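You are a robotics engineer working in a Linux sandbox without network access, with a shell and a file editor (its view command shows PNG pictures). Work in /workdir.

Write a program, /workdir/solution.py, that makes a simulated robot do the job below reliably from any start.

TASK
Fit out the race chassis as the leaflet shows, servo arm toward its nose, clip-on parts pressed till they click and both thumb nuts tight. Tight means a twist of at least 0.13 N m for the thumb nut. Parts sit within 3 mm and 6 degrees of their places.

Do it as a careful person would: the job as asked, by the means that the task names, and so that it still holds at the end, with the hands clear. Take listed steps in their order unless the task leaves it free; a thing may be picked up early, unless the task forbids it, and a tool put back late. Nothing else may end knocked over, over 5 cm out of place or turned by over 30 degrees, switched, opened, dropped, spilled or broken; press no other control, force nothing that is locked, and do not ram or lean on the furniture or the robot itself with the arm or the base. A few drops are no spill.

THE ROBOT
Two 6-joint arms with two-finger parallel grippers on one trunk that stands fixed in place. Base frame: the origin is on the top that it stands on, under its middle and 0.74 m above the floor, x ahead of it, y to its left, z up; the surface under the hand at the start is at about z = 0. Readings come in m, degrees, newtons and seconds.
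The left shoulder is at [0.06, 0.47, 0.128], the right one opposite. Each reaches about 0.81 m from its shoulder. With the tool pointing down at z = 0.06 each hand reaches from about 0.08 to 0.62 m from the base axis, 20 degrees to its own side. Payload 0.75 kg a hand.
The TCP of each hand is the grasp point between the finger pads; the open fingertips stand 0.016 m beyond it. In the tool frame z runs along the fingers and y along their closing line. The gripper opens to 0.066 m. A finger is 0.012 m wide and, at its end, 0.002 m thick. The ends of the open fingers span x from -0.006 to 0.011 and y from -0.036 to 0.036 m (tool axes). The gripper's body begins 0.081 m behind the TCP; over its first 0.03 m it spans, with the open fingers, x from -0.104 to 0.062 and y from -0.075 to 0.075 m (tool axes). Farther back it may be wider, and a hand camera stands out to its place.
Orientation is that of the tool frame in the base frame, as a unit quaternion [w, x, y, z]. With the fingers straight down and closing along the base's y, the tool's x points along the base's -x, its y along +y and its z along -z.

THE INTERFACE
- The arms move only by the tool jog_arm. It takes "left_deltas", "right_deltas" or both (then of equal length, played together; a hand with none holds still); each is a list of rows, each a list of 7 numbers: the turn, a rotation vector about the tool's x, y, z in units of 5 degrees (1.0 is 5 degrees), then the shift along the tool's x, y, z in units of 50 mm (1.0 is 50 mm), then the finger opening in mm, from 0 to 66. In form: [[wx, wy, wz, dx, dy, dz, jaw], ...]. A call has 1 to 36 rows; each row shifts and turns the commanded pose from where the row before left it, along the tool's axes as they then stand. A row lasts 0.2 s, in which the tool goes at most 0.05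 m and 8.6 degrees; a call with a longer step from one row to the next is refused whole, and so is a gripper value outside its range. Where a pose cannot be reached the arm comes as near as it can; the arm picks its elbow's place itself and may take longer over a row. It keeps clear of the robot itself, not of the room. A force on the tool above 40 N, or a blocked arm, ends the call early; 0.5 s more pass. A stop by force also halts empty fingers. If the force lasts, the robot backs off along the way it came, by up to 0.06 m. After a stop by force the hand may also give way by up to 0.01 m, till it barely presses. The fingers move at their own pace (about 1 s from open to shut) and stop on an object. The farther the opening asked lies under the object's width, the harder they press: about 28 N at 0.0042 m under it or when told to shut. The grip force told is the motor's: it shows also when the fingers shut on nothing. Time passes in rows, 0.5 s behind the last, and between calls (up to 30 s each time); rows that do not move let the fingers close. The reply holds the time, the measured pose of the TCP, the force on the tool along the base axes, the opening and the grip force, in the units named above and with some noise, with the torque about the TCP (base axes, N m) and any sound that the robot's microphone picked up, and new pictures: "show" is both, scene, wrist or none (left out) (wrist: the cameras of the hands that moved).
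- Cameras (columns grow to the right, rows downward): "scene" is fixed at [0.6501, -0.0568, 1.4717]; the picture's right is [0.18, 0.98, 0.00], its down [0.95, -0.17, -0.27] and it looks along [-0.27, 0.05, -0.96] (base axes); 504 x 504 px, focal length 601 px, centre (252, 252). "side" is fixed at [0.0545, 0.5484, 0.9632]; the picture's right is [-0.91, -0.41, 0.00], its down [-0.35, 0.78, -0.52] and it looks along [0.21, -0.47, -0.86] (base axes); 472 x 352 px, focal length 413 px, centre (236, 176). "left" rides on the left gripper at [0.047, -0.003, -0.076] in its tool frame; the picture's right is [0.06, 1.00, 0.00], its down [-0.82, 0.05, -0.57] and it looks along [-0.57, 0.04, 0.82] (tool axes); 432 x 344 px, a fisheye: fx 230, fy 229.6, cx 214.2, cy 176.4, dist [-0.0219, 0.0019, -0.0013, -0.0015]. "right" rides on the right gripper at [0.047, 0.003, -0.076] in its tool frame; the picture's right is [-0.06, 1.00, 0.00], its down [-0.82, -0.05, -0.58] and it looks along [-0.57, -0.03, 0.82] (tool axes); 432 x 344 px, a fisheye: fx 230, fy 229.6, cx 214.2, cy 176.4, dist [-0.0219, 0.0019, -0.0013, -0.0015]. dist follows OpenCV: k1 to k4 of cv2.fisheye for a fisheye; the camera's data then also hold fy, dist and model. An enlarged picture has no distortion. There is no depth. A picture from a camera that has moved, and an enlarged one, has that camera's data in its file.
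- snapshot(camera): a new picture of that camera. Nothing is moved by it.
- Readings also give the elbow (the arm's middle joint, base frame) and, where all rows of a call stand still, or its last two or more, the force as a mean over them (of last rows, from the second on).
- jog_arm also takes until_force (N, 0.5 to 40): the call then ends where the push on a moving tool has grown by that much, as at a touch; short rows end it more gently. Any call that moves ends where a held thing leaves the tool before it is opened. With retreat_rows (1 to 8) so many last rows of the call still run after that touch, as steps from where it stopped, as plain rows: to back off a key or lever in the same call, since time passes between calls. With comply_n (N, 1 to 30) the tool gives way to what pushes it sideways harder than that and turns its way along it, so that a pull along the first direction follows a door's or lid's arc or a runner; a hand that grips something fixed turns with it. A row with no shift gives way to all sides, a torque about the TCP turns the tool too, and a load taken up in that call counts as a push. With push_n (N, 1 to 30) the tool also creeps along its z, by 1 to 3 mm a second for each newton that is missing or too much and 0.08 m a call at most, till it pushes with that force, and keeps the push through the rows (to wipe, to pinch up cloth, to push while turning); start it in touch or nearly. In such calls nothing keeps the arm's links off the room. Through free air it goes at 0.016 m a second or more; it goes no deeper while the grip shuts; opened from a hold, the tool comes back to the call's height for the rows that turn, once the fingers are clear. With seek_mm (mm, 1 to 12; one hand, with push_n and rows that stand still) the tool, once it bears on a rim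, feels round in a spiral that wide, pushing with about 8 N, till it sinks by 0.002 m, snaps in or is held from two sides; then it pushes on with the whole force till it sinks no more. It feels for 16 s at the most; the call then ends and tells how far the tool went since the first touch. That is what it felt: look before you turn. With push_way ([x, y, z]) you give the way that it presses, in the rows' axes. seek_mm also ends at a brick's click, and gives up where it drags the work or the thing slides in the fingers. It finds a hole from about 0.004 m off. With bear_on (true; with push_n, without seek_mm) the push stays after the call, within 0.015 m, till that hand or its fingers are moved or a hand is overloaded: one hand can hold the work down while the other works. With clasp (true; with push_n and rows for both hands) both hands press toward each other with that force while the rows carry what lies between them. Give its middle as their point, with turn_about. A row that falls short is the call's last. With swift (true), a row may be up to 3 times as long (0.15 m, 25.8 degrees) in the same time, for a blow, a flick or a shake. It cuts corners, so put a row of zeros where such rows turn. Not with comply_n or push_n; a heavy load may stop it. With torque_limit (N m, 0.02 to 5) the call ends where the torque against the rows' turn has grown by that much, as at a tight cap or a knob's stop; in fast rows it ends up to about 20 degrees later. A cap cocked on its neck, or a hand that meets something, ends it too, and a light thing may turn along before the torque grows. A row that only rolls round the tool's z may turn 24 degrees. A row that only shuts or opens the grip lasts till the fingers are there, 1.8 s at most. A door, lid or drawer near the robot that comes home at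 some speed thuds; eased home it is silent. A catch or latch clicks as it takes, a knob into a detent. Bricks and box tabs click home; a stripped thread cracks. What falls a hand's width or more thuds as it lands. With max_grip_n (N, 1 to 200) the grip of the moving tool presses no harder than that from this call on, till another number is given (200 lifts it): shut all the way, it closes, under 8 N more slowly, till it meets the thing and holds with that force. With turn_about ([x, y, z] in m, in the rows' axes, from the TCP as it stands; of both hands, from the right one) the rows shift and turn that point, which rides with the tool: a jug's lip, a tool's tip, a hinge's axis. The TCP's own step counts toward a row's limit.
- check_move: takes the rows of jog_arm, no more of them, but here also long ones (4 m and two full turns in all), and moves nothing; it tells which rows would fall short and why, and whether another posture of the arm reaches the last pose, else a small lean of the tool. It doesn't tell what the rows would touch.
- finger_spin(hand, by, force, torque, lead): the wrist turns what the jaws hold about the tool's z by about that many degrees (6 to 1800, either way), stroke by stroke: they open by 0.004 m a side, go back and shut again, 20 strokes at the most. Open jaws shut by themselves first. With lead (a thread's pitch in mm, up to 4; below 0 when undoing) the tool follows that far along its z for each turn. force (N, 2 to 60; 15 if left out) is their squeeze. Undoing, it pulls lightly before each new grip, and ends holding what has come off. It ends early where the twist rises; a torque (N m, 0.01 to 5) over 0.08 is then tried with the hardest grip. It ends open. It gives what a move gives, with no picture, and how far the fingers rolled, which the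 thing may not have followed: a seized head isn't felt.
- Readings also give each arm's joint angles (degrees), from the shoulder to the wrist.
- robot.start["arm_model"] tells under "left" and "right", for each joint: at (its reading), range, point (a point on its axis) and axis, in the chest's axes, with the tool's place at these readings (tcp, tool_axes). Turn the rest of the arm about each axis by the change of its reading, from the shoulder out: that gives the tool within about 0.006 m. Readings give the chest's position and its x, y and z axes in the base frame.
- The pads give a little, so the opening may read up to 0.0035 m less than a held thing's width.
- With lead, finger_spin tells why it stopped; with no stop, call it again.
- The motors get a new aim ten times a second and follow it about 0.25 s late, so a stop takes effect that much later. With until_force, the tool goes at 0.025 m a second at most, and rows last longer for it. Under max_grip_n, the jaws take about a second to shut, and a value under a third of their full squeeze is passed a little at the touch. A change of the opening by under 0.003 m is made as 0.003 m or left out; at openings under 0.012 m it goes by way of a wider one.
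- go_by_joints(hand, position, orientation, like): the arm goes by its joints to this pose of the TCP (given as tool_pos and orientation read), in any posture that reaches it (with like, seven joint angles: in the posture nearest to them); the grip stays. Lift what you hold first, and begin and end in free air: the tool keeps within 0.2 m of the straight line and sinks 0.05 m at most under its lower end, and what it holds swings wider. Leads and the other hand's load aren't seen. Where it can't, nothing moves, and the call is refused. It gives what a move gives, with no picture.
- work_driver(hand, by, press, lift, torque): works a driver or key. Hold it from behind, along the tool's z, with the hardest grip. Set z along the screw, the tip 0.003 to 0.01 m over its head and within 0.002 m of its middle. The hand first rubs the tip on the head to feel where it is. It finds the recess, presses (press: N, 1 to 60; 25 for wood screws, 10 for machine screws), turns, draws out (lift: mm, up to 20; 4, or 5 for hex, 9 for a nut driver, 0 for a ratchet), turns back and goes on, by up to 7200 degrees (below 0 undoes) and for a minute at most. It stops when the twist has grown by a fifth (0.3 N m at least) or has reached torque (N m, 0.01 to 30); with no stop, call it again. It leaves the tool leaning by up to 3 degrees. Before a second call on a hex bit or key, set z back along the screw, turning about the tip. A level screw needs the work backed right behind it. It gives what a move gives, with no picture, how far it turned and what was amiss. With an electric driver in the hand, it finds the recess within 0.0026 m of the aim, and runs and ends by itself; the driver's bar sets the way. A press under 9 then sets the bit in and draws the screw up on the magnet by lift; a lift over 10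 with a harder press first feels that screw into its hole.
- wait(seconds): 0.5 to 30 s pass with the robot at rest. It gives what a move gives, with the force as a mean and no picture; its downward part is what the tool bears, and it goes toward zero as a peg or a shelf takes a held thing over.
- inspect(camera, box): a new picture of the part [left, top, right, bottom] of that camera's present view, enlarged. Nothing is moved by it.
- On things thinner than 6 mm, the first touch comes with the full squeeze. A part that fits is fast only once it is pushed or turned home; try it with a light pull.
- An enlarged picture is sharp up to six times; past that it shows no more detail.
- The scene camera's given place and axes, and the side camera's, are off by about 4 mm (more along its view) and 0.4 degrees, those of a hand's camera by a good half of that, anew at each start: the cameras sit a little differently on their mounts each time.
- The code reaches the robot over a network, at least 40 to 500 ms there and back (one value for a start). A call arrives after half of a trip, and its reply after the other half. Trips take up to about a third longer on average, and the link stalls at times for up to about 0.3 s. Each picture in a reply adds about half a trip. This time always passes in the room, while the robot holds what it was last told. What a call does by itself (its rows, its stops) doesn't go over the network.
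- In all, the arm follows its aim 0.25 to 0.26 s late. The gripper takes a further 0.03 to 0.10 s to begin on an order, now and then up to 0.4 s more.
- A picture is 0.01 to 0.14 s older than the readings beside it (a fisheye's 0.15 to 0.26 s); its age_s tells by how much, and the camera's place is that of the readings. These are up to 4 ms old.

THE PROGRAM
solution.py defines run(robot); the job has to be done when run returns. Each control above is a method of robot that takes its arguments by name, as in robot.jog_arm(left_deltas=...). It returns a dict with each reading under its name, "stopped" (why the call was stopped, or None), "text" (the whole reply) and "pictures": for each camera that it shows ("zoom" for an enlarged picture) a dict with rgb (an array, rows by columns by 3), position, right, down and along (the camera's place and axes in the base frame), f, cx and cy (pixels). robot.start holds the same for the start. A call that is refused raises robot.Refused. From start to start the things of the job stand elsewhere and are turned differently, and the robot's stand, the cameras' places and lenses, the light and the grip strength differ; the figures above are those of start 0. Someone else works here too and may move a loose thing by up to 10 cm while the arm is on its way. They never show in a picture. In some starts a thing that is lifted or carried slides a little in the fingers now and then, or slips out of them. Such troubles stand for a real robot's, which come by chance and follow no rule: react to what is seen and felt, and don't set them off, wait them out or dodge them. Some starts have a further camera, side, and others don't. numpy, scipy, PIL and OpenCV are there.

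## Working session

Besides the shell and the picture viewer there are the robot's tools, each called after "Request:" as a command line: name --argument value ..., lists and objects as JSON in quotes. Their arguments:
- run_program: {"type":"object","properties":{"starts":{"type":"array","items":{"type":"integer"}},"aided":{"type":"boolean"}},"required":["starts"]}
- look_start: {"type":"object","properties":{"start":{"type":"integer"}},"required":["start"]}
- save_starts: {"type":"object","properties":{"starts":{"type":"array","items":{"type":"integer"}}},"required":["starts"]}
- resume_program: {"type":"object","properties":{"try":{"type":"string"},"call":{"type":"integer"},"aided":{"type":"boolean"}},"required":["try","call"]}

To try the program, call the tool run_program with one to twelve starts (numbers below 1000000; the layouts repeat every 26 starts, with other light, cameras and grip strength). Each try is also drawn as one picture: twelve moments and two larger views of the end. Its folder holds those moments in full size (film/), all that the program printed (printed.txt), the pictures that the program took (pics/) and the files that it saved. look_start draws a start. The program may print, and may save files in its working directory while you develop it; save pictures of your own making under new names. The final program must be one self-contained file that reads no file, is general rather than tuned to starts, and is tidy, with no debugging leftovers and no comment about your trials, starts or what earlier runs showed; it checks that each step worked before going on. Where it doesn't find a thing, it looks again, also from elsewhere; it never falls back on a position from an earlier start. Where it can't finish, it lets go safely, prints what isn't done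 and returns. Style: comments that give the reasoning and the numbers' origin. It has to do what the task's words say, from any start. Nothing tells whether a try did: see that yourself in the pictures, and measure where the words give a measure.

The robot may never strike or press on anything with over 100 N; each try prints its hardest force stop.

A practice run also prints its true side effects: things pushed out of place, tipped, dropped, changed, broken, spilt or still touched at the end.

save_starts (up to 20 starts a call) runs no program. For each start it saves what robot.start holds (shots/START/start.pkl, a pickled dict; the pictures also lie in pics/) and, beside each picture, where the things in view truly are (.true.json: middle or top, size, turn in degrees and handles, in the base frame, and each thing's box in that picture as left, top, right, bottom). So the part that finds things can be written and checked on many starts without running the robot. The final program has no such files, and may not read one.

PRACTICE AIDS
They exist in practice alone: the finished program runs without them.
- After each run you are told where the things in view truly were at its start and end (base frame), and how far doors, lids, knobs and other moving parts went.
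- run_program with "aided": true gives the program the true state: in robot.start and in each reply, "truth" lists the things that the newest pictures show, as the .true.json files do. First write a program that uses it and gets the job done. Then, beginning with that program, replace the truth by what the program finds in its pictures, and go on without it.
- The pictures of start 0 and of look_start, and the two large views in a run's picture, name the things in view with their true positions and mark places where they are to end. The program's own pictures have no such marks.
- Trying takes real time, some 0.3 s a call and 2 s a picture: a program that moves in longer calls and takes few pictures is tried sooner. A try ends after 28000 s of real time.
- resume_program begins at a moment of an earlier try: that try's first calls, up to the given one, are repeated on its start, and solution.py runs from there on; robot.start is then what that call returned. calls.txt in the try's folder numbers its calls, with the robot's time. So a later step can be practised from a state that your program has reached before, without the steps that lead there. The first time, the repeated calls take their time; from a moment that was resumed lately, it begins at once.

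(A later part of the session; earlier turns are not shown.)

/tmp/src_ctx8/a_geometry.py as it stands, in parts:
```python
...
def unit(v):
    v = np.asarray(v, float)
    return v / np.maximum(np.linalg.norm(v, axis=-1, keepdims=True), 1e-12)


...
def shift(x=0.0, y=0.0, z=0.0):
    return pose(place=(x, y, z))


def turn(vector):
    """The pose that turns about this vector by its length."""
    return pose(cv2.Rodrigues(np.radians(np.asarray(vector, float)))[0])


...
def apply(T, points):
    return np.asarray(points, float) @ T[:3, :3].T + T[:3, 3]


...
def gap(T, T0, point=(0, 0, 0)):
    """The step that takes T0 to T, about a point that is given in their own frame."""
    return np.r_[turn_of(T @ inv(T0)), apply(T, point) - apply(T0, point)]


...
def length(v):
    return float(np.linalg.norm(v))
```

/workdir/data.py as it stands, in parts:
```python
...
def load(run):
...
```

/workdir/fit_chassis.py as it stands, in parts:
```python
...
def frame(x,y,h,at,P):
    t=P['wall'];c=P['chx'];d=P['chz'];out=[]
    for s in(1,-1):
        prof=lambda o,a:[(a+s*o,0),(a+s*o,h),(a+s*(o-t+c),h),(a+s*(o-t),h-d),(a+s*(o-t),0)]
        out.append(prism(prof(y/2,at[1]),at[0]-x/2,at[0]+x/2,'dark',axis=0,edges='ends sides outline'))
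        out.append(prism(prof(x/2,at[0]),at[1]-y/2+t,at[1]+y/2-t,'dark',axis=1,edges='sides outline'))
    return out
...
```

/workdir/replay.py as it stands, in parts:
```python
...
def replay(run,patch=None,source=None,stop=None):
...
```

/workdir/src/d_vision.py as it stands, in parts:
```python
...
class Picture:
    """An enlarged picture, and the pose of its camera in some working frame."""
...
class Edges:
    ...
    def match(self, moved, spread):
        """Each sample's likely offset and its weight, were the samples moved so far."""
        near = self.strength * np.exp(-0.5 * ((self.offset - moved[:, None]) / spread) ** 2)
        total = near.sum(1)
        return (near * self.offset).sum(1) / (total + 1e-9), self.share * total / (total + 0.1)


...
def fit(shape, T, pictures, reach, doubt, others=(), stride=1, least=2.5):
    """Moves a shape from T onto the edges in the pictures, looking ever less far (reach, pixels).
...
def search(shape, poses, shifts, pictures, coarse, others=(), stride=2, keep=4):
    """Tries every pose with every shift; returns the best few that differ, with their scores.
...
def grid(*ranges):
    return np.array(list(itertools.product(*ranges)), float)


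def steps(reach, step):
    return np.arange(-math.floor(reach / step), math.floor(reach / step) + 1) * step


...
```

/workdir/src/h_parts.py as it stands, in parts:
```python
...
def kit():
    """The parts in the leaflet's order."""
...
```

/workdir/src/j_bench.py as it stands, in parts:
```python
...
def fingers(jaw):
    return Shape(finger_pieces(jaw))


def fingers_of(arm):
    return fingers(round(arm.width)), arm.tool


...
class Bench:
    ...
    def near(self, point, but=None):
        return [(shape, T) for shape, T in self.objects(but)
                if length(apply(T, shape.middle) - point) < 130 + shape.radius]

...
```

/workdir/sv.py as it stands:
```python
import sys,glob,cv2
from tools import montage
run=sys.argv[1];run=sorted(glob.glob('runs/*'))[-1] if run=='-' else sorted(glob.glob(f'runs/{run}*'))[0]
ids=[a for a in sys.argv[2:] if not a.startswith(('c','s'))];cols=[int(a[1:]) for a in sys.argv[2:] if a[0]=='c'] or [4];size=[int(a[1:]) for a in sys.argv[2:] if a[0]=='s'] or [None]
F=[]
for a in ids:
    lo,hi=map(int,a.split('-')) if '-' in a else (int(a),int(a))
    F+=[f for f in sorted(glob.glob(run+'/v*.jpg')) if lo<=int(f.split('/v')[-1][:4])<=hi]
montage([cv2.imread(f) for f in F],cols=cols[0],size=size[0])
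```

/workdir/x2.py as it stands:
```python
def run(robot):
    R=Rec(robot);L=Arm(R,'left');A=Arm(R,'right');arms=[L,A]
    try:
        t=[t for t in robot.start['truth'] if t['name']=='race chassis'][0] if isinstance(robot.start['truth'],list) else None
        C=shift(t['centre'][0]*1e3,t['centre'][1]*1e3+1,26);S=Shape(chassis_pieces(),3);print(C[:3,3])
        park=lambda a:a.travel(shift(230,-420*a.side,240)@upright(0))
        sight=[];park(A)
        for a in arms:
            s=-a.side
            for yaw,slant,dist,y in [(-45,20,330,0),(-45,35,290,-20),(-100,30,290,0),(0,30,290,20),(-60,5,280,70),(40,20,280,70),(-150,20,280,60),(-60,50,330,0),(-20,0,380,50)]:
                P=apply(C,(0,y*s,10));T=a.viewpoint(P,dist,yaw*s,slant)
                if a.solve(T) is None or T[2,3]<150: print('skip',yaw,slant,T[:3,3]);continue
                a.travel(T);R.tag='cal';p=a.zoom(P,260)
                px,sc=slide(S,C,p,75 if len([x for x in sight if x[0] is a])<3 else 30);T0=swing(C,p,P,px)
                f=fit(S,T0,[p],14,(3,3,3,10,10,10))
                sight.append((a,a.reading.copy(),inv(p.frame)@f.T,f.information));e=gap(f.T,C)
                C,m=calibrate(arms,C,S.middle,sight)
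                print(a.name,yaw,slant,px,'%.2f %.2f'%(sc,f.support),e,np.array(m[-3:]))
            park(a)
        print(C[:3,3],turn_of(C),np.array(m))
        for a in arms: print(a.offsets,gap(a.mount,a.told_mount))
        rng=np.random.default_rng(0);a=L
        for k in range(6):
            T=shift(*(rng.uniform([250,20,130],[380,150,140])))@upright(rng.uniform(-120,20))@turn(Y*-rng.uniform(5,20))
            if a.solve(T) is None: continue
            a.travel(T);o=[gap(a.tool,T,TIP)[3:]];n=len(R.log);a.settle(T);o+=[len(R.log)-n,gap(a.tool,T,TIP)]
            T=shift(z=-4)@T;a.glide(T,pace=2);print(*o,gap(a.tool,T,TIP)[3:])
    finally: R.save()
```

```bash
cd /workdir; cat src/c_models.py; cat t_nut.py; ls -d runs/*/kept.pkl; cat tools.py
```

```text
# ----------------------------------------------------------------------------
# The kit. All sizes were measured in enlarged hand-camera pictures, to about 0.2 mm.
# The chassis frame has its origin on the plate, in the middle of the battery's pocket, with
# y toward the nose and z up. Each part is drawn in these axes as it sits in the leaflet.
# ----------------------------------------------------------------------------

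OUTLINE = 'ends sides outline'

# The way the colour (red, green, blue) changes on leaving a face of each kind.
LEAVING = {
    'any': (0, 0, 0), 'metal': (0, 0, 0), 'dark': (1, 1, 1), 'white': (-1, -1, -1),
    'plate': (-1, 0, 0), 'red': (-1, 1, 0), 'green': (3, -4, 1), 'blue': (1, 0, -1),
    'yellow': (0, -1, 1), 'purple': (-1, 2, -1), 'orange': (-1, 0, 1), 'brass': (-1, 0, 1),
}


def pocket(x, y, height, at):
    """A frame of four walls, 3 thick, with a lead-in on the inner top edge."""
    walls = []
    for s in (1, -1):
        def section(middle, half):
            return [(middle + s * (half - inward), z) for inward, z in
                    [(0, 0), (0, height), (1.35, height), (3, height - 1.1), (3, 0)]]
        walls.append(prism(section(at[1], y / 2), at[0] - x / 2, at[0] + x / 2, 'dark', 0, OUTLINE))
        walls.append(prism(section(at[0], x / 2), at[1] - y / 2 + 3, at[1] + y / 2 - 3, 'dark', 1,
                           'sides outline'))
    return walls


def chassis_pieces():
    half = [(23.5, -142), (47.3, -82.3), (67.85, -18.8), (67.85, 18.9), (53.9, 93.2), (19, 135)]
    pieces = [prism(half + [(-x, y) for x, y in half[::-1]], -2.5, 0, 'plate', edges='high')]
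    pieces += pocket(103, 54, 8, (0, 0)) + pocket(31, 41, 6, (-29, 68))
    pieces += pocket(44, 47, 6, (29, 68)) + pocket(47, 27, 12, (0, 112))
    for s in (1, -1):
        stud, peg = (60 * s, 0), (16 * s, -175.8)
        cradle = [(6.8, 0), (12.4, 4.5), (17.3, 10.5), (22.3, 10.5), (22.3, 0)]
        pieces += [
            rod(10.7, 0, 24.6, 'any', stud),
            rod(4.85, 24.6, 38.95, 'any', stud, edges='sides'),
            rod(4.85, 38.95, 39.95, 'any', stud, edges='sides high', tip=2.8),
            rod(5.3, 58.6, 67.8, 'any', peg, edges='sides'),
            rod(5.3, 67.8, 70.1, 'any', peg, edges='sides high', tip=3.3),
            prism([(-61.85 + s * y, z) for y, z in cradle], -15, 15, 'any', axis=0),
            prism([(s * x, z) for x, z in [(26.5, 0), (26.5, 3.6), (27.85, 11.6), (27.9, 0)]],
                  -77, -46.7, 'any', axis=1),
        ]
        # Wheels, shocks and wishbones only count as being in the way.
        pieces += [
            prism(disc(86, (152, 23), 12), 87 * s, 118 * s, 'any', 0, ''),
            prism(disc(92, (-133, 25), 12), 77 * s, 124 * s, 'any', 0, ''),
            box(66, 34, -4, 26, 'any', (53 * s, 155), edges=''),
            box(60, 34, -4, 28, 'any', (48 * s, -133), edges=''),
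            Solid(ring(rect(18, 18, at=(55 * s, 167)), 5), ring(rect(16, 16, at=(29 * s, 167)), 66),
                  'any', edges=''),
            Solid(ring(rect(18, 18, at=(55 * s, -151)), 5), ring(rect(16, 16, at=(29 * s, -151)), 72),
                  'any', edges=''),
        ]
    return pieces + [
        box(47.8, 33.8, 55.6, 58.6, 'dark', (0, -180.7), 0.5),                  # the wing's plate
        box(35.7, 39.8, 0, 47.6, 'dark', (0, -119.8), 1.8),                     # gearbox
        box(33.5, 41.3, 0, 29.5, 'dark', (0, 154.8), 1.7),                      # bulkhead
        prism([(-11, 20), (11, 20), (38, 71), (-38, 71)], -143.8, -139.8, 'dark', 1),
        prism([(-10, 20), (10, 20), (39, 62.4), (-39, 62.4)], 156.1, 160.1, 'dark', 1),
        rod(51.5, -38, -30.8, 'any', (-95.9, 27), axis=0),                      # spur gear
        box(78, 22, -3, 8, 'any', (0, 186), edges=''),                          # bumper
        box(264, 360, -26, -17, 'any', (0, 10), edges=''),                      # the jig
    ]


def controller_pieces():
    rim = [box(3, 37, 18.6, 21.4, 'metal', (17 * s, 0)) for s in (1, -1)]
    rim += [box(31, 3, 18.6, 21.4, 'metal', (0, 17 * s)) for s in (1, -1)]
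    stripes = [mark(rect(28.2, 1.26, at=(0, 3.02 * k)), 18.6, 'dark') for k in range(-4, 5)]
    return [box(37, 40, 0, 7.7, 'dark', rounding=0.3),
            box(37, 40, 7.7, 18.6, 'metal', rounding=0.3)] + rim + stripes


def receiver_pieces():
    sockets = [mark(rect(3.3, 3.35, at=(5 * k, -14)), 16, 'any') for k in (-1.5, -0.5, 0.5, 1.5)]
    return [box(24, 34, 0, 16, 'green', rounding=1.2, edges=OUTLINE)] + sockets


def servo_pieces():
    return [box(40, 20, 0, 36.5, 'dark', rounding=1),
            box(40.2, 20.2, 10.2, 25.4, 'purple', edges='ends'),
            box(54.2, 18, 26.5, 28.8, 'dark', rounding=0.5),
            rod(15, 36.5, 39.2, 'any', (10, 0)),
            rod(5.9, 39.2, 42.8, 'brass', (10, 0), edges='sides low'),
            rod(5.9, 42.8, 44, 'brass', (10, 0), edges='sides high', tip=4.5),
            mark(rect(18.2, 17.2, at=(-9.1, 0)), 36.5, 'purple')]


def fan_pieces():
    screws = [mark(disc(2.2, (12 * a, 12 * b), 8), 10.9, 'any') for a in (1, -1) for b in (1, -1)]
    return [prism(rect(30, 30, 2), 0, 10.9, 'dark'), mark(disc(27.45), 10.9, 'dark'),
            mark(disc(10), 10.8, 'white')] + screws


def cover_pieces():
    return [box(37.7, 47.7, 0, 20.6, 'blue', rounding=1), mark(rect(32.5, 42.5), 0, 'any', facing=-1)]


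def servo_arm_pieces():
    lever = [(5.8, 0), (3.15, 21.85), (0, 24), (-3.15, 21.85), (-5.8, 0)]
    return [rod(16, 0, 12.2, 'red', edges='sides low'), rod(16, 12.2, 13.1, 'red', tip=14),
            prism(lever, 7.2, 11, 'red'), mark(disc(2.7, (0, 19.6), 8), 11, 'any'),
            mark(disc(4.8, sides=12), 13.2, 'metal'), mark(disc(6.4, sides=16), 0, 'dark', facing=-1)]


def motor_pieces():
    def band(low, high, colour, diameter=36, edges='ends sides'):
        return rod(diameter, low, high, colour, (0, 18), 0, edges)
    rings = [band(x - 0.5, x + 0.5, 'any', 36.1, 'ends') for x in (-15.2, -12.1, 12.1, 15.2)]
    return [band(-26.1, -19.9, 'metal'), band(-19.9, 19.5, 'dark', edges='sides'),
            band(19.5, 26.3, 'orange'), band(-38.3, -30.9, 'brass', 13.6)] + rings


def heat_sink_pieces():
    pieces = []
    for k in range(-4, 5):
        y = k * 41.9 / 8
        if abs(k) == 4:
            pieces.append(box(28, 2.1, 0, 32, 'purple', (0, y)))
        else:
            pieces.append(box(28, 2.1, 7 + math.sqrt(20 ** 2 - y * y), 32, 'purple', (0, y), edges='high'))
    for a, b in itertools.pairwise(np.radians(np.linspace(0, 180, 11))):
        arch = [(r * math.cos(t), 7 + r * math.sin(t)) for r, t in [(18.6, a), (18.6, b), (21, b), (21, a)]]
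        pieces.append(prism(arch, -14, 14, 'purple', 0, 'ends outline'))
    return pieces


def battery_pieces():
    terminals = [mark(disc(5, (43.2, 15.7 * s), 12), 24.8, 'any') for s in (1, -1)]
    return [box(96, 47, 0, 24.8, 'red', rounding=1.7, edges=OUTLINE),
            mark(rect(76.4, 39, at=(-0.4, 0)), 24.8, 'white')] + terminals


def brace_pieces():
    holes = [mark(disc(6.4, (60 * s, 0), 12), 3.4, 'any') for s in (1, -1)]
    return [prism(rect(140, 18, 4.7), 0, 3.4, 'dark', edges=OUTLINE),
            box(43.2, 13.5, 2.4, 15.2, 'dark', rounding=1, edges='high sides')] + holes


def nut_pieces():
    rib = [(8.7, -1.05, 0), (9.42, -0.45, 0), (9.42, 0.45, 0), (8.7, 1.05, 0)]
    ribs = [apply(turn(Z * 22.5 * k), rib)[:, :2] for k in range(16)]
    rim, hole = np.concatenate(ribs), disc(5.45, sides=16)
    return ([rod(17.5, 1.9, 13, 'green', edges=''), rod(14, 0, 1.9, 'green', edges='low sides')]
            + [prism(outline, 1.9, 13, 'green', edges=OUTLINE) for outline in ribs]
            + [mark(rim, 13, 'green'), mark(rim, 1.9, 'any', facing=-1),
               mark(hole, 13, 'dark'), mark(hole, 0, 'dark', facing=-1)])


def wing_pieces():
    front, rear = 13.6, -40.6
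    side = [(front, 0), (front, 12.9), (-8.7, 26.9), (rear, 26.7), (rear, 11.3), (-26.5, 0)]
    walls = [([(front, 0), (front, 2.2), (-26.5, 2.2), (-26.5, 0)], 'outline sides'),
             ([(front, 0), (front, 12), (front - 2.6, 12), (front - 2.6, 0)], 'sides'),
             ([(-26.5, 0), (-26.5, 2.2), (rear, 13.5), (rear, 11.3)], 'outline sides'),
             ([(rear, 11.3), (rear, 25), (rear + 2.6, 25), (rear + 2.6, 11.3)], 'sides')]
    pieces = [prism(section, -74, 74, 'yellow', 0, edges) for section, edges in walls]
    for s in (1, -1):
        pieces += [prism(side, 74 * s, 77 * s, 'yellow', 0), prism(side, 43 * s, 46 * s, 'yellow', 0),
                   mark(disc(6.4, (16 * s, 0), 12), 2.2, 'any')]
    return pieces


def clamp_pieces():
    holes = [mark(disc(5.6, (16 * s, 0), 16), 0, 'dark', facing=-1) for s in (1, -1)]
    return [prism(rect(52, 16, 3), 0, 14, 'blue')] + holes


def finger_pieces(jaw):
    """The fingers in the tool frame: wedges that lean in toward their thin tips at z = 16."""
    pieces = []
    for s in (1, -1):
        def section(z, back, front, inner, outer):
            near, far = s * (jaw / 2 + inner), s * (jaw / 2 + outer)
            return ring([(back, near), (front, near), (front, far), (back, far)], z)
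        tip, waist = section(16, -5.5, 4.5, 0, 1.2), section(-20, -19, 11.5, 3.5, 17.3)
        knuckle, root = section(-38, -31, 27, 5, 26), section(-81, -28, 22, 5, 28)
        pieces += [Solid(tip, waist, 'dark', edges='low sides outline'),
                   Solid(waist, knuckle, 'dark', edges=''), Solid(knuckle, root, 'dark', edges='')]
    return pieces
def test(J):
    part=J.parts[10];arm=J.active;S=145
    print(arm.name,arm.tool[:3,3],arm.joints)
    arm.glide(arm.standing(apply(J.chassis,part.seats[0][:3,3])+30*Z,-S),pace=16,jaw=NUT_OPENING)
    J.look_at_chassis(arm,part)
    stops=0
    for k in range(13):
        tool=arm.standing(apply(J.look_at_nut(arm,part),(0,0,4.5)),-S)
        if arm.tool[2,3]>tool[2,3]+8:
            arm.settle(shift(z=11)@tool,within=1);arm.glide(tool,pace=4,free=False)
        arm.settle(tool,tries=4);arm.ease();arm.set_jaw(0)
        t0=arm.tool;J.note('gripped',gap(arm.tool,tool,TIP),arm.width)
        try: arm.roll(S,torque_limit=0.15)
        except Stopped as e: J.note('STOP',str(e));print(arm.reply['text']);stops+=1
        J.note('rolled',arm.joints[5]*arm.side+S,gap(arm.tool,t0,TIP)[3:],arm.width,arm.reply[arm.name+'_ft_torque'][2])
        arm.ease();arm.set_jaw(NUT_OPENING);J.note('opened',gap(arm.tool,t0,TIP)[3:])
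        if not arm.in_step: arm.lift(15);arm.fall_in_step()
        arm.roll(-S);J.note('back',gap(arm.tool,t0,TIP))
        if stops>=4: break
    arm.lift(40)
runs/018_start18/kept.pkl
runs/019_start18/kept.pkl
runs/020_start18/kept.pkl
runs/021_start18/kept.pkl
runs/022_start18/kept.pkl
runs/023_start18/kept.pkl
runs/024_start18/kept.pkl
runs/025_start18/kept.pkl
runs/026_start27/kept.pkl
runs/026_start28/kept.pkl
runs/026_start29/kept.pkl
runs/026_start31/kept.pkl
runs/026_start34/kept.pkl
runs/026_start36/kept.pkl
runs/026_start37/kept.pkl
runs/026_start38/kept.pkl
runs/026_start40/kept.pkl
runs/026_start50/kept.pkl
runs/027_start18/kept.pkl
runs/027_start28/kept.pkl
runs/028_start27/kept.pkl
runs/028_start28/kept.pkl
runs/028_start30/kept.pkl
runs/028_start31/kept.pkl
runs/028_start36/kept.pkl
runs/028_start37/kept.pkl
runs/029_start37/kept.pkl
runs/030_start27/kept.pkl
runs/030_start28/kept.pkl
runs/030_start30/kept.pkl
runs/030_start31/kept.pkl
runs/030_start36/kept.pkl
runs/030_start37/kept.pkl
runs/031_start27/kept.pkl
runs/032_start24/kept.pkl
runs/032_start27/kept.pkl
runs/032_start3/kept.pkl
runs/032_start31/kept.pkl
runs/032_start37/kept.pkl
runs/032_start8/kept.pkl
runs/033_start3/kept.pkl
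runs/034_start3/kept.pkl
runs/035_start3/kept.pkl
runs/036_start3/kept.pkl
runs/037_start3/kept.pkl
import cv2, numpy as np, sys, glob
def montage(files, out='pics/m.png', cols=3, size=None, rot=False, label=True):
    ims=[]
    for f in files:
        im=cv2.imread(f) if isinstance(f,str) else f.copy()
        if rot: im=np.ascontiguousarray(im[::-1,::-1])
        if size: 
            k=size/max(im.shape[:2]); im=cv2.resize(im,None,fx=k,fy=k,interpolation=cv2.INTER_CUBIC if k>1 else cv2.INTER_AREA)
        if label and isinstance(f,str): cv2.putText(im,f.split('/')[-1][:-4],(3,12),0,0.4,(0,0,255),1)
        ims.append(im)
    H=max(i.shape[0] for i in ims);W=max(i.shape[1] for i in ims)
    cols=min(cols,len(ims))
    rows=(len(ims)+cols-1)//cols
    M=np.zeros((rows*H,cols*W,3),np.uint8)
    for k,i in enumerate(ims): M[k//cols*H:k//cols*H+i.shape[0],k%cols*W:k%cols*W+i.shape[1]]=i
    cv2.imwrite(out,M)
if __name__=='__main__':
    import argparse
    a=argparse.ArgumentParser();a.add_argument('f',nargs='+');a.add_argument('-c',type=int,default=3);a.add_argument('-s',type=int,default=None);a.add_argument('-r',action='store_true');a.add_argument('-o',default='pics/m.png')
    a=a.parse_args();montage(a.f,a.o,a.c,a.s,a.r)
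```

```bash
cd /workdir; grep -n "nut\|stroke" runs/032_start31/printed.txt | cut -c1-150 | sed -n 1,140p
```

```text
31:[83] identify ['nut'] nut 0.47 [523.88 290.71   8.74] 89.69
34:[87] identify ['nut'] nut 0.56 [471.41 338.96  12.29] 0.58
313:[776] plan nut left stage 90 12.57 lean -105.0 pad [0. 0. 7.] w 18.6 ground -0.74 tilts 15.52 15.0
315:nut: it isn't where it was; trying again
317:[790] identify ['nut'] nut 0.48 [523.66 290.67   9.  ] 89.69
319:[790] plan nut left stage 90 13.02 lean 100.0 pad [0. 0. 7.] w 18.6 ground -0.45 tilts 10.89 10.0
326:[813] plan nut left stage 20 8.05 lean -55.0 pad [0. 0. 7.] w 18.6 ground 0.0 tilts 35.0 35.0
327:[821] identify ['nut'] nut 0.54 [152.35  -1.34   9.71] 89.54
329:[821] plan nut left stage 20 8.77 lean 60.0 pad [0. 0. 9.] w 18.6 ground 0.57 tilts 29.98 40.89
336:[843] plan nut left seat 0.0 lean 0.0 pad [0. 0. 7.] w 18.6 ground 0.0 tilts 0.0 0.15
337:[851] identify ['nut'] nut 0.56 [156.18 101.25   7.09] 0.56
339:[851] plan nut left seat 0.0 lean 0.0 pad [0. 0. 7.] w 18.6 ground 0.53 tilts 0.56 0.15
355:[892] nut 0.59 [-0.01  0.04  9.35  0.15 -0.32  6.25]
356:[903] stroke None [-0.02 -0.28 -0.8 ] 17.5 0.03
357:[907] nut 0.31 [-0.02 -0.04 10.84 -0.26 -1.85  7.16]
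358:[915] stroke None [ 1.65  1.33 -1.2 ] 17.5 0.01
359:[919] nut 0.54 [ 0.    0.02 11.08  0.3  -0.44  4.56]
360:[924] stroke None [ 0.1   0.32 -0.59] 17.8 0.03
361:[928] nut 0.32 [-0.02 -0.02 -9.8  -0.35 -2.19  6.17]
362:[936] stroke None [ 1.95  1.12 -0.91] 17.3 0.04
363:[940] nut 0.26 [-0.    0.04 -6.76 -0.03 -1.58  4.76]
364:nut: it isn't on its stud; trying again
366:[955] identify ['nut'] nut 0.57 [315.77  36.08  66.17] 0.36
369:[960] nut 0.62 [-0.01  0.06 -2.82  0.21 -0.19  3.86]
370:[966] stroke None [ 0.4   0.63 -0.7 ] 17.8 0.04
371:[970] nut 0.54 [ 0.    0.04  0.68 -0.02  0.23  2.66]
372:[975] stroke None [ 0.54  0.29 -0.39] 17.5 0.05
373:[979] nut 0.53 [0.01 0.04 7.52 0.05 0.31 1.84]
374:[986] stroke None [ 0.2   0.17 -0.5 ] 17.5 0.02
375:[990] nut 0.53 [-0.    0.01  9.43  0.01  0.45  1.55]
376:[993] stroke 171.12 [ 0.04  1.03 -0.1 ] 17.5 -0.19
377:[997] nut 0.3 [-0.01 -0.06  8.85 -0.38 -1.01  3.05]
378:nut: stopped in row 8 (left hand): the held thing left the tool; the commanded pose is now the measured one; trying again
380:[1010] nut 0.59 [-0.01  0.01 10.74  0.18 -0.12  1.34]
381:[1019] stroke 31.57 [-3.22 -2.99  0.1 ] 16.5 -0.18
382:[1023] nut 0.32 [-0.05 -0.06  7.94 -0.68 -1.72  3.38]
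383:nut: stopped in row 6 (left hand): the held thing left the tool; the commanded pose is now the measured one; trying again
385:[1038] nut 0.55 [-0.   -0.03 10.15  0.27 -0.25  1.43]
386:[1044] stroke 27.18 [-0.35 -0.01  0.2 ] 17.5 -0.14
387:[1048] nut 0.5 [ 0.02  0.05  7.35  0.12 -0.22  0.91]
388:[1054] stroke 2.32 [0.07 0.64 0.09] 17.8 -0.09
389:[1062] plan nut left seat 0.88 lean -10.0 pad [0. 0. 9.] w 18.6 ground -0.29 tilts 9.84 9.89
405:[1099] nut 0.57 [-0.03 -0.07 -7.65  0.41  0.12  6.21]
406:[1109] stroke None [-1.17  1.19 -0.12] 17.5 0.05
407:[1113] nut 0.49 [ 0.01 -0.01 -8.35 -0.21  1.14  5.22]
408:[1118] stroke None [0.12 0.46 0.59] 17.8 0.03
409:[1122] nut 0.51 [ 0.01 -0.04 -1.21 -0.25  1.38  4.42]
410:[1130] stroke None [-0.56  0.37  0.02] 17.5 0.04
411:[1134] nut 0.57 [ 0.01 -0.03  1.95 -0.34  2.09  4.06]
412:[1139] stroke None [ 0.04  0.07 -0.39] 17.8 0.03
413:[1143] nut 0.57 [ 0.01 -0.    4.26 -0.46  2.13  3.46]
414:[1147] stroke None [ 0.24  0.41 -0.41] 17.5 0.02
415:[1151] nut 0.53 [ 0.01  0.01 -9.55 -0.55  2.32  2.75]
416:[1155] stroke None [ 0.13  0.2  -0.49] 17.8 0.03
417:[1159] nut 0.52 [ 0.   -0.02 -7.41 -0.42  2.37  2.12]
418:[1165] stroke None [ 0.3   0.22 -0.5 ] 17.8 0.08
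419:[1169] nut 0.47 [ 0.03 -0.05 -1.88 -0.5   2.51  1.01]
420:[1174] stroke 174.31 [-0.02  0.13 -0.1 ] 17.5 -0.14
421:[1178] nut 0.48 [ 0.01 -0.02  5.16 -0.33  2.18  1.01]
422:[1183] stroke 4.2 [-0.07  0.82  0.4 ] 17.8 -0.11
```

```bash
cd /workdir; python sv.py 032_start31 892 907 919 928 940 997 1010 1023 c4 s400
```

```text
(no output)
```

View /workdir/pics/m.png

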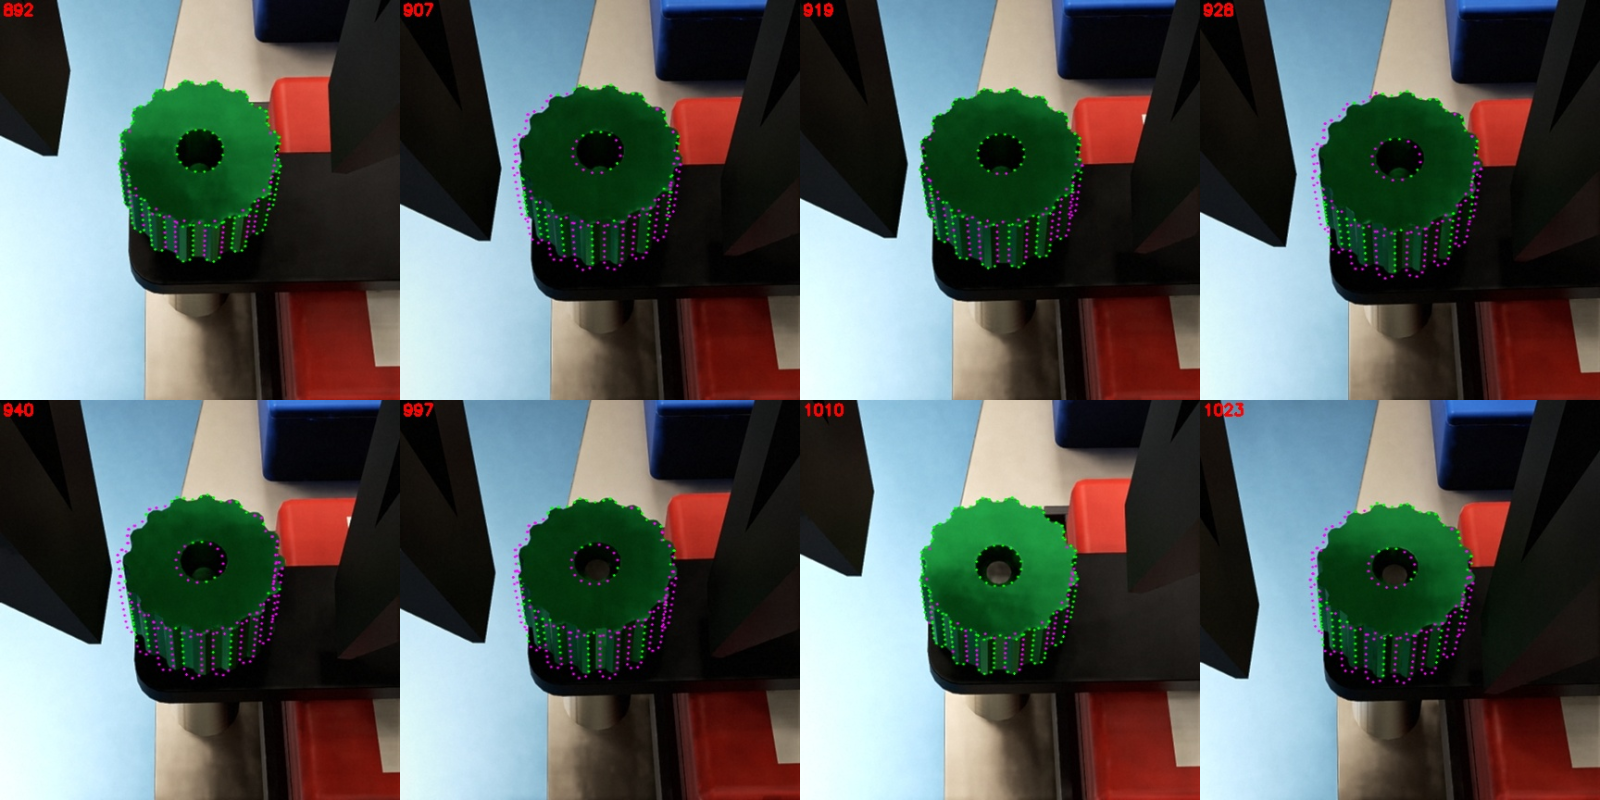

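```bash
cd /workdir; export OMP_NUM_THREADS=1 OPENBLAS_NUM_THREADS=1; nproc; cat > t31.py <<'E'
import pickle,glob,sys,time
from multiprocessing import Pool
src=''.join(open(f).read()+'\n' for f in sorted(glob.glob('src/*.py')))
exec(src)
np.set_printoptions(precision=2,suppress=True,linewidth=200)
part=kit()[10]
def P(d): return Picture(d,d['frame'])
def old(stud,picture,others):
    found = search(part.shape, [stud @ turn(Z * spin) for spin in part.spins],
                   grid(steps(4, 0.7), steps(4, 0.7), np.arange(-1, 8, 0.7)), [picture], 0.35, others)
    return fit(part.shape, found[0][1], [picture], 8, (0.3, 0.3, 5, 2, 2, 3), others)
def new(stud,picture,others):
    found = search(part.shape, [stud @ turn(Z * spin) for spin in part.spins],
                   grid(steps(7, 0.7), steps(7, 0.7), np.arange(-1, 8, 1.4)), [picture], 0.35, others)
    T=found[0][1]
    sight=unit(apply(T,part.shape.middle)-picture.frame[:3,3])
    fits=[fit(part.shape, shift(*sight*d)@T, [picture], 10, (0.3, 0.3, 5, 2, 2, 3), others) for d in steps(4,2)]
    best=max(fits,key=lambda f:f.support)
    return max([best,fit(part.shape,best.T,[picture],6,(0.3, 0.3, 5, 2, 2, 3), others)],key=lambda f:f.support)
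def work(a):
    run,e=a
    n,_,stud,pic,tool,width=e
    picture=P(pic);others=[(fingers(round(width)),tool)]
    t=time.process_time();o=old(stud,picture,others);t1=time.process_time();w=new(stud,picture,others);t2=time.process_time()
    return run,n,o.support,gap(o.T,stud)[3:],w.support,gap(w.T,stud)[3:],t1-t,t2-t1
if __name__=='__main__':
    A=[]
    for f in sorted(glob.glob('runs/0[23]*/kept.pkl')):
        for e in pickle.load(open(f,'rb')):
            if e[1]=='nut' and len(e)==6: A.append((f.split('/')[1],e))
    print(len(A));pickle.dump(A,open('/tmp/nuts.pkl','wb'))
    with Pool(4) as p: R=p.map(work,A)
    for r in R:
        if r[2]<0.45 or r[4]<0.45 or length(r[3]-r[5])>0.6: print(r[0],r[1],'%.2f'%r[2],r[3],'%.2f'%r[4],r[5])
    print(np.mean([r[6] for r in R]),np.mean([r[7] for r in R]))
E
python t31.py
```

```text
1
277
028_start36 1233 0.17 [1.19 4.91 5.11] 0.15 [7.21 1.14 6.14]
028_start37 1675 0.07 [ 1.19  0.15 -1.13] 0.09 [ 6.56 -7.24  1.05]
032_start24 771 0.31 [ 0.38 -3.85  6.64] 0.60 [-1.92 -4.73  2.24]
032_start24 783 0.22 [-1.13 -3.94  3.74] 0.56 [-1.62 -5.11  1.62]
032_start31 907 0.31 [-0.26 -1.85  7.16] 0.32 [-0.24 -1.63  6.81]
032_start31 928 0.32 [-0.35 -2.19  6.17] 0.32 [-0.34 -2.24  6.21]
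032_start31 940 0.26 [-0.03 -1.58  4.76] 0.58 [ 0.47 -0.52  3.25]
032_start31 997 0.30 [-0.38 -1.01  3.05] 0.31 [-0.38 -1.06  3.11]
032_start31 1023 0.32 [-0.68 -1.72  3.38] 0.32 [-0.67 -1.76  3.42]
0.11699591282310468 0.18657821394223825
```

```bash
cd /workdir; export OMP_NUM_THREADS=1 OPENBLAS_NUM_THREADS=1; cat > t32.py <<'E'
exec(open('t31.py').read().split("if __name__")[0])
A=pickle.load(open('/tmp/nuts.pkl','rb'))
for run,e in A:
    n,_,stud,pic,tool,width=e
    if run=='032_start31' and n in (907,928,997,1023):
        picture=P(pic);others=[(fingers(round(width)),tool)]
        print(n,picture.f,length(picture.frame[:3,3]-stud[:3,3]))
        for spin in steps(11.25,2.25)[1:]:
            found = search(part.shape, [stud @ turn(Z * spin)],
                   grid(steps(7, 0.7), steps(7, 0.7), np.arange(-1, 8, 0.7)), [picture], 0.35, others)
            s,T=found[0]
            f=fit(part.shape, T, [picture], 8, (0.3, 0.3, 5, 2, 2, 3), others)
            g=fit(part.shape, T, [picture], 4, (0.3, 0.3, 5, 2, 2, 3), others)
            print('  ',spin,'%.2f'%s,gap(T,stud)[2:],'%.2f'%f.support,gap(f.T,stud)[2:],'%.2f'%g.support)
E
python t32.py
```

```text
907 872.4 108.92416683841566
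   -9.0 0.47 [-9.   0.  -0.7  6. ] 0.55 [-9.31  0.17 -0.35  5.02] 0.55
   -6.75 0.45 [-6.75  0.   -0.7   6.  ] 0.55 [-9.3   0.17 -0.35  5.02] 0.55
   -4.5 0.41 [-4.5  0.   0.   4.6] 0.55 [-9.29  0.17 -0.34  5.  ] 0.56
   -2.25 0.36 [-2.25 -0.7   0.    4.6 ] 0.55 [-9.28  0.17 -0.34  5.  ] 0.21
   0.0 0.34 [ 0.  -0.7  1.4  1.1] 0.55 [-9.27  0.17 -0.31  4.96] 0.28
   2.25 0.34 [ 2.25 -0.7   2.1  -0.3 ] 0.55 [-9.25  0.17 -0.3   4.95] 0.17
   4.5 0.37 [ 4.5  0.  -0.7  5.3] 0.26 [ 5.45  0.15 -0.58  5.28] 0.24
   6.75 0.43 [6.75 0.   0.   4.6 ] 0.31 [10.77 -0.26 -1.8   7.09] 0.24
   9.0 0.48 [ 9.   0.  -0.7  6. ] 0.31 [10.84 -0.26 -1.85  7.16] 0.32
   11.25 0.49 [11.25  0.   -0.7   6.  ] 0.55 [13.19  0.17 -0.35  5.02] 0.56
928 873.4 107.72160173858802
   -9.0 0.47 [-9.   0.  -1.4  5.3] 0.32 [-9.8  -0.35 -2.19  6.17] 0.54
   -6.75 0.46 [-6.75  0.   -0.7   3.9 ] 0.55 [-7.64  0.14 -0.46  3.66] 0.55
   -4.5 0.44 [-4.5  0.  -0.7  3.9] 0.55 [-7.63  0.14 -0.46  3.65] 0.55
   -2.25 0.38 [-2.25  0.    0.    2.5 ] 0.55 [-7.62  0.14 -0.45  3.64] 0.56
   0.0 0.34 [ 0.  -0.7  0.   1.8] 0.55 [-7.61  0.14 -0.45  3.63] 0.31
   2.25 0.34 [ 2.25 -0.7   1.4  -0.3 ] 0.55 [-7.59  0.14 -0.43  3.61] 0.21
   4.5 0.34 [ 4.5 -0.7  1.4 -0.3] 0.17 [ 4.24 -0.81  2.66 -0.59] 0.18
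   6.75 0.38 [6.75 0.   0.   3.2 ] 0.25 [ 7.03  0.14 -0.47  3.74] 0.26
   9.0 0.43 [ 9.   0.  -0.7  3.9] 0.30 [12.07 -0.3  -2.04  5.77] 0.24
   11.25 0.46 [11.25  0.    0.    3.2 ] 0.32 [12.36 -0.32 -2.13  5.99] 0.53
997 846.8 104.93453600060633
   -9.0 0.42 [-9.   0.   0.7  0.4] 0.52 [-10.59  -0.02   0.44   1.13] 0.52
   -6.75 0.40 [-6.75  0.    1.4  -0.3 ] 0.52 [-10.57  -0.02   0.45   1.11] 0.52
   -4.5 0.36 [-4.5  0.   1.4 -0.3] 0.52 [-10.57  -0.02   0.44   1.11] 0.23
   -2.25 0.35 [-2.25  0.7  -0.7   3.2 ] 0.26 [ 2.64  0.08 -1.05  4.05] 0.22
   0.0 0.34 [0.  0.7 0.7 1.1] 0.26 [ 3.46 -0.01  0.05  1.83] 0.21
   2.25 0.35 [2.25 0.   0.7  0.4 ] 0.26 [ 3.71 -0.04  0.13  1.69] 0.26
   4.5 0.42 [4.5 0.  0.7 1.1] 0.27 [ 3.98 -0.08 -0.11  2.17] 0.25
   6.75 0.45 [6.75 0.   0.   1.8 ] 0.29 [ 8.95 -0.39 -1.14  3.23] 0.25
   9.0 0.45 [9.  0.  0.7 1.1] 0.30 [ 8.85 -0.38 -1.01  3.05] 0.53
   11.25 0.45 [11.25  0.    0.    1.8 ] 0.52 [11.88 -0.02  0.42  1.15] 0.52
1023 888.9 109.91505041224606
   -9.0 0.45 [-9.  -0.7 -0.7  1.8] 0.32 [-14.46  -0.68  -1.71   3.4 ] 0.53
   -6.75 0.40 [-6.75 -0.7   0.    1.1 ] 0.52 [-11.92  -0.12   0.11   0.85] 0.53
   -4.5 0.36 [-4.5  0.7  0.7 -0.3] 0.26 [ 2.05 -0.05  0.2   0.71] 0.25
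   -2.25 0.35 [-2.25  0.    0.    1.8 ] 0.24 [ 3.61 -0.42 -1.09  2.78] 0.22
   0.0 0.37 [0.  0.  0.  0.4] 0.23 [ 3.97 -0.44 -0.58  0.73] 0.24
   2.25 0.40 [ 2.25  0.    0.7  -0.3 ] 0.28 [ 6.25 -0.68 -0.02  0.91] 0.24
   4.5 0.42 [ 4.5 -0.7  1.4 -1. ] 0.29 [ 6.27 -0.68  0.05  0.86] 0.29
   6.75 0.45 [ 6.75 -0.7  -0.7   2.5 ] 0.32 [ 7.85 -0.67 -1.7   3.33] 0.31
   9.0 0.48 [ 9.  -0.7 -0.7  2.5] 0.32 [ 7.94 -0.68 -1.72  3.38] 0.32
   11.25 0.47 [11.25 -0.7  -0.7   1.8 ] 0.32 [ 7.97 -0.68 -1.71  3.38] 0.32
```

```bash
cd /workdir; export OMP_NUM_THREADS=1 OPENBLAS_NUM_THREADS=1; cat > t32.py <<'E'
exec(open('t31.py').read().split("if __name__")[0])
A=pickle.load(open('/tmp/nuts.pkl','rb'))
def new(stud,picture,others):
    shifts=grid(steps(8, 0.7), steps(8, 0.7), np.arange(-1, 8, 1.4))
    found=[search(part.shape, [stud @ turn(Z * spin)], shifts, [picture], 0.35, others)[0][1] for spin in part.spins]
    return max((fit(part.shape, T, [picture], reach, (0.3, 0.3, 5, 2, 2, 3), others) for T in found for reach in (8,4)),key=lambda f:f.support)
R=[work(a) for a in A]
for r in R:
    if r[2]<0.45 or r[4]<0.48 or length(r[3]-r[5])>0.6: print(r[0],r[1],'%.2f'%r[2],r[3],'%.2f'%r[4],r[5])
print(np.mean([r[6] for r in R]),np.mean([r[7] for r in R]))
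E
python t32.py; grep -n "nut\|stroke\|chassis" runs/032_start24/printed.txt | cut -c1-150 | awk -F'[][]' '$2>700 && $2<860'
```

```text
028_start36 1233 0.17 [1.19 4.91 5.11] 0.19 [ 0.89  8.05 -1.14]
028_start37 1675 0.07 [ 1.19  0.15 -1.13] 0.06 [ 6.55 -6.34 -1.11]
030_start31 936 0.46 [-0.53  1.95  2.45] 0.46 [-0.53  1.93  2.49]
032_start24 771 0.31 [ 0.38 -3.85  6.64] 0.60 [-1.93 -4.73  2.22]
032_start24 783 0.22 [-1.13 -3.94  3.74] 0.57 [-1.63 -5.11  1.57]
032_start31 907 0.31 [-0.26 -1.85  7.16] 0.56 [ 0.17 -0.34  5.01]
032_start31 928 0.32 [-0.35 -2.19  6.17] 0.55 [ 0.14 -0.47  3.67]
032_start31 940 0.26 [-0.03 -1.58  4.76] 0.58 [ 0.47 -0.53  3.27]
032_start31 997 0.30 [-0.38 -1.01  3.05] 0.53 [-0.01  0.43  1.15]
032_start31 1023 0.32 [-0.68 -1.72  3.38] 0.53 [-0.12  0.12  0.83]
032_start31 1169 0.47 [-0.5   2.51  1.01] 0.48 [-0.51  2.52  1.  ]
0.13273641398555935 0.27317609432490997
290:[710] stroke None [ 0.91 -0.86  0.77] 17.8 0.01
291:[714] nut 0.58 [-0.02 -0.06  4.55 -0.44 -1.12  5.18]
292:[722] stroke None [ 0.73  0.31 -0.73] 17.8 0.03
293:[726] nut 0.58 [ 0.02 -0.   -5.51 -0.6  -2.25  4.84]
294:[734] stroke None [ 0.86 -2.32  0.61] 17.8 0.02
295:[738] nut 0.61 [ 0.03 -0.05 10.44 -1.62 -3.85  4.07]
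296:[745] stroke None [ 0.58 -0.48 -0.27] 17.5 0.04
297:[749] nut 0.53 [-0.01 -0.02  3.63 -1.62 -4.15  3.6 ]
298:[756] stroke None [ 1.63 -0.24 -0.01] 17.5 0.03
299:[760] nut 0.56 [ 0.03 -0.   -3.45 -1.77 -4.36  2.57]
300:[767] stroke None [ 2.16 -1.17  0.2 ] 17.5 0.05
301:[771] nut 0.31 [  0.01  -0.   -10.3    0.38  -3.85   6.64]
302:[779] stroke None [-0.51  0.54 -0.42] 17.5 0.02
303:[783] nut 0.22 [  0.05   0.04 -10.93  -1.13  -3.94   3.74]
305:[790] chassis 0.57 228 [-0.24  0.1  -0.13 -0.97 -0.43 -1.26]
306:[798] identify ['nut'] nut 0.59 [431.72 -23.88  64.78] 0.27
308:[798] plan nut right seat 1.2 lean -15.0 pad [0. 0. 9.] w 18.6 ground 58.26 tilts 15.24 14.77
315:[825] identify ['nut'] nut 0.36 [362.69  -6.24  51.37] 91.26
317:[833] identify ['nut'] nut 0.0 [364.31 -20.05  23.  ] 0.0
319:[841] identify ['nut'] nut 0.0 [366.2  -23.07  -4.  ] 0.0
322:[850] identify ['nut'] nut 0.24 [422.84 136.02  47.28] 42.45
```

```bash
cd /workdir; export OMP_NUM_THREADS=1 OPENBLAS_NUM_THREADS=1; grep -h "\] chassis" runs/03[02]_*/printed.txt | awk '{print int($3*20)/20}' | sort -n | uniq -c; grep -h "\] chassis" runs/032_start24/printed.txt | tail -12; python sv.py 032_start24 790 c1 s700
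```

```text
     16 0.4
    136 0.45
     21 0.5
     28 0.55
     95 0.6
    179 0.65
    211 0.7
    104 0.75
     26 0.8
      3 0.85
[516] chassis 0.66 297 [0.04 0.01 0.01 0.17 0.45 0.08]
[520] chassis 0.69 388 [ 0.02 -0.03  0.03 -0.03 -0.2   0.37]
[524] chassis 0.75 481 [-0.01  0.02  0.   -0.66 -0.24  0.16]
[545] chassis 0.57 422 [ 0.06  0.01  0.01 -0.15 -0.38 -0.7 ]
[551] chassis 0.61 394 [-0.05  0.02 -0.06  0.17 -0.58  0.12]
[557] chassis 0.57 398 [0.01 0.04 0.07 0.1  0.44 0.3 ]
[565] chassis 0.66 237 [-0.11 -0.12 -0.03 -0.02  1.08 -0.17]
[673] chassis 0.75 92 [-0.02 -0.02  0.03  0.53 -0.8  -0.21]
[682] chassis 0.76 82 [-0.02 -0.01  0.01 -0.16  0.18 -0.42]
[689] chassis 0.72 89 [-0.01  0.02  0.13 -0.26 -0.05  0.06]
[699] chassis 0.72 185 [ 0.05 -0.02 -0.07 -0.33  0.54  0.64]
[790] chassis 0.57 228 [-0.24  0.1  -0.13 -0.97 -0.43 -1.26]
```

View /workdir/pics/m.png

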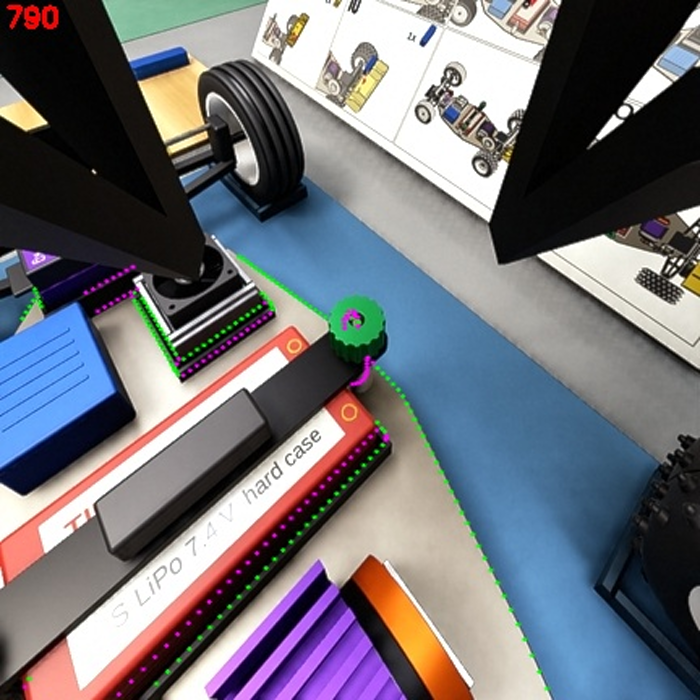

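```bash
cd /workdir; export OMP_NUM_THREADS=1 OPENBLAS_NUM_THREADS=1; cat > t33.py <<'E'
import re,glob,numpy as np
for f in sorted(glob.glob('runs/0[23][02468]_*/printed.txt')):
    if f<'runs/028': continue
    for l in open(f):
        m=re.match(r'\[(\d+)\] chassis ([\d.]+) (\d+) \[(.*)\]',l)
        if m:
            g=np.array(m[4].split(),float)
            if np.linalg.norm(g[3:])>3 or abs(g[2])>0.8: print(f[5:16],l.strip())
E
python t33.py; cat replay.py
```

```text
028_start30 [349] chassis 0.64 549 [-0.03  0.02 -0.15 -0.06  3.21  1.28]
028_start37 [1216] chassis 0.66 249 [-0.03  0.04  0.52  2.29 -6.6  -0.05]
030_start37 [2312] chassis 0.61 407 [-0.77 -0.09  0.17  1.2   1.6   3.4 ]
"""replay(run, patch): runs a try's own solution.py against its log."""
import pickle,glob,os,sys
class End(BaseException): pass
def replay(run,patch=None,source=None,stop=None):
    run=sorted(glob.glob(f'/workdir/runs/{run}*'))[0];L=pickle.load(open(run+'/log.pkl','rb'))
    class Refused(Exception): pass
    class Fake:
        start=L[0][1];k=0
        def __getattr__(s,n):
            def f(**kw):
                s.k+=1
                if s.k>=len(L) or (stop and s.k>stop): raise End()
                assert L[s.k][0]==n,(s.k,L[s.k][0],n)
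                if isinstance(L[s.k][3],str): raise Refused(L[s.k][3])
                return L[s.k][3]
            return f
    Fake.Refused=Refused
    G={'__name__':'sol'};exec(compile(open(source or run+'/solution.py').read(),'sol','exec'),G)
    G['Rec'].save=lambda s:None
    os.makedirs('/tmp/rp',exist_ok=True);os.chdir('/tmp/rp');F=Fake()
    if patch: patch(G,F)
    try: G['run'](F)
    except End: pass
    os.chdir('/workdir');return G
```

```bash
cd /workdir; export OMP_NUM_THREADS=1 OPENBLAS_NUM_THREADS=1; cat > t34.py <<'E'
import sys,io,contextlib,time,numpy as np
from replay import replay
out=[]
def patch(G,F):
    B=G['Bench'];orig=B.look_at_chassis;fit=G['fit'];search=G['search'];steps=G['steps'];grid=G['grid'];turn=G['turn'];Z=G['Z'];gap=G['gap'];apply=G['apply']
    G['Job'].show=lambda *a,**k:None
    def f(self,arm,part,also_hiding=()):
        before=self.chassis;seat=apply(self.chassis, part.seats[0][:3, 3])
        others=[G['fingers_of'](arm), *also_hiding] + self.near(seat)[1:]
        picture=orig(self,arm,part,also_hiding)
        t=time.process_time()
        a=fit(self.frame,before,[picture],9,(0.25,0.25,0.5,1.5,1.5,1),others)
        poses=[before@turn(Z*x) for x in steps(5,1)]
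        fs=[fit(self.frame,T,[picture],9,(0.25,0.25,1.5,3,3,1),others) for _,T in search(self.frame,poses,grid(steps(14,1),steps(14,1),[0]),[picture],0.9,others)]
        b=max(fs,key=lambda f:f.support)
        g=gap(b.T,a.T,part.seats[0][:3,3])
        # from 5 mm off
        out.append((F.k,part.name,a.support,b.support,round(a.count),g,time.process_time()-t))
        return picture
    B.look_at_chassis=f
for run in sys.argv[1:]:
    out.clear()
    with contextlib.redirect_stdout(io.StringIO()): replay(run,patch,stop=1300)
    print(run,len(out),'cpu',np.mean([o[-1] for o in out]))
    for o in out:
        if np.linalg.norm(o[5][3:])>1 or o[3]>o[2]+0.03: print('  ',o[0],o[1],'%.2f %.2f'%o[2:4],o[4],o[5].round(1))
E
timeout 560 python t34.py 032_start24 032_start31
```

```text
Traceback (most recent call last):
  File "sol", line 2359, in do
  File "sol", line 2335, in fit_part
  File "sol", line 2303, in move_on
  File "sol", line 1885, in look_for
sol.GivenUp: the nut can't be found
```

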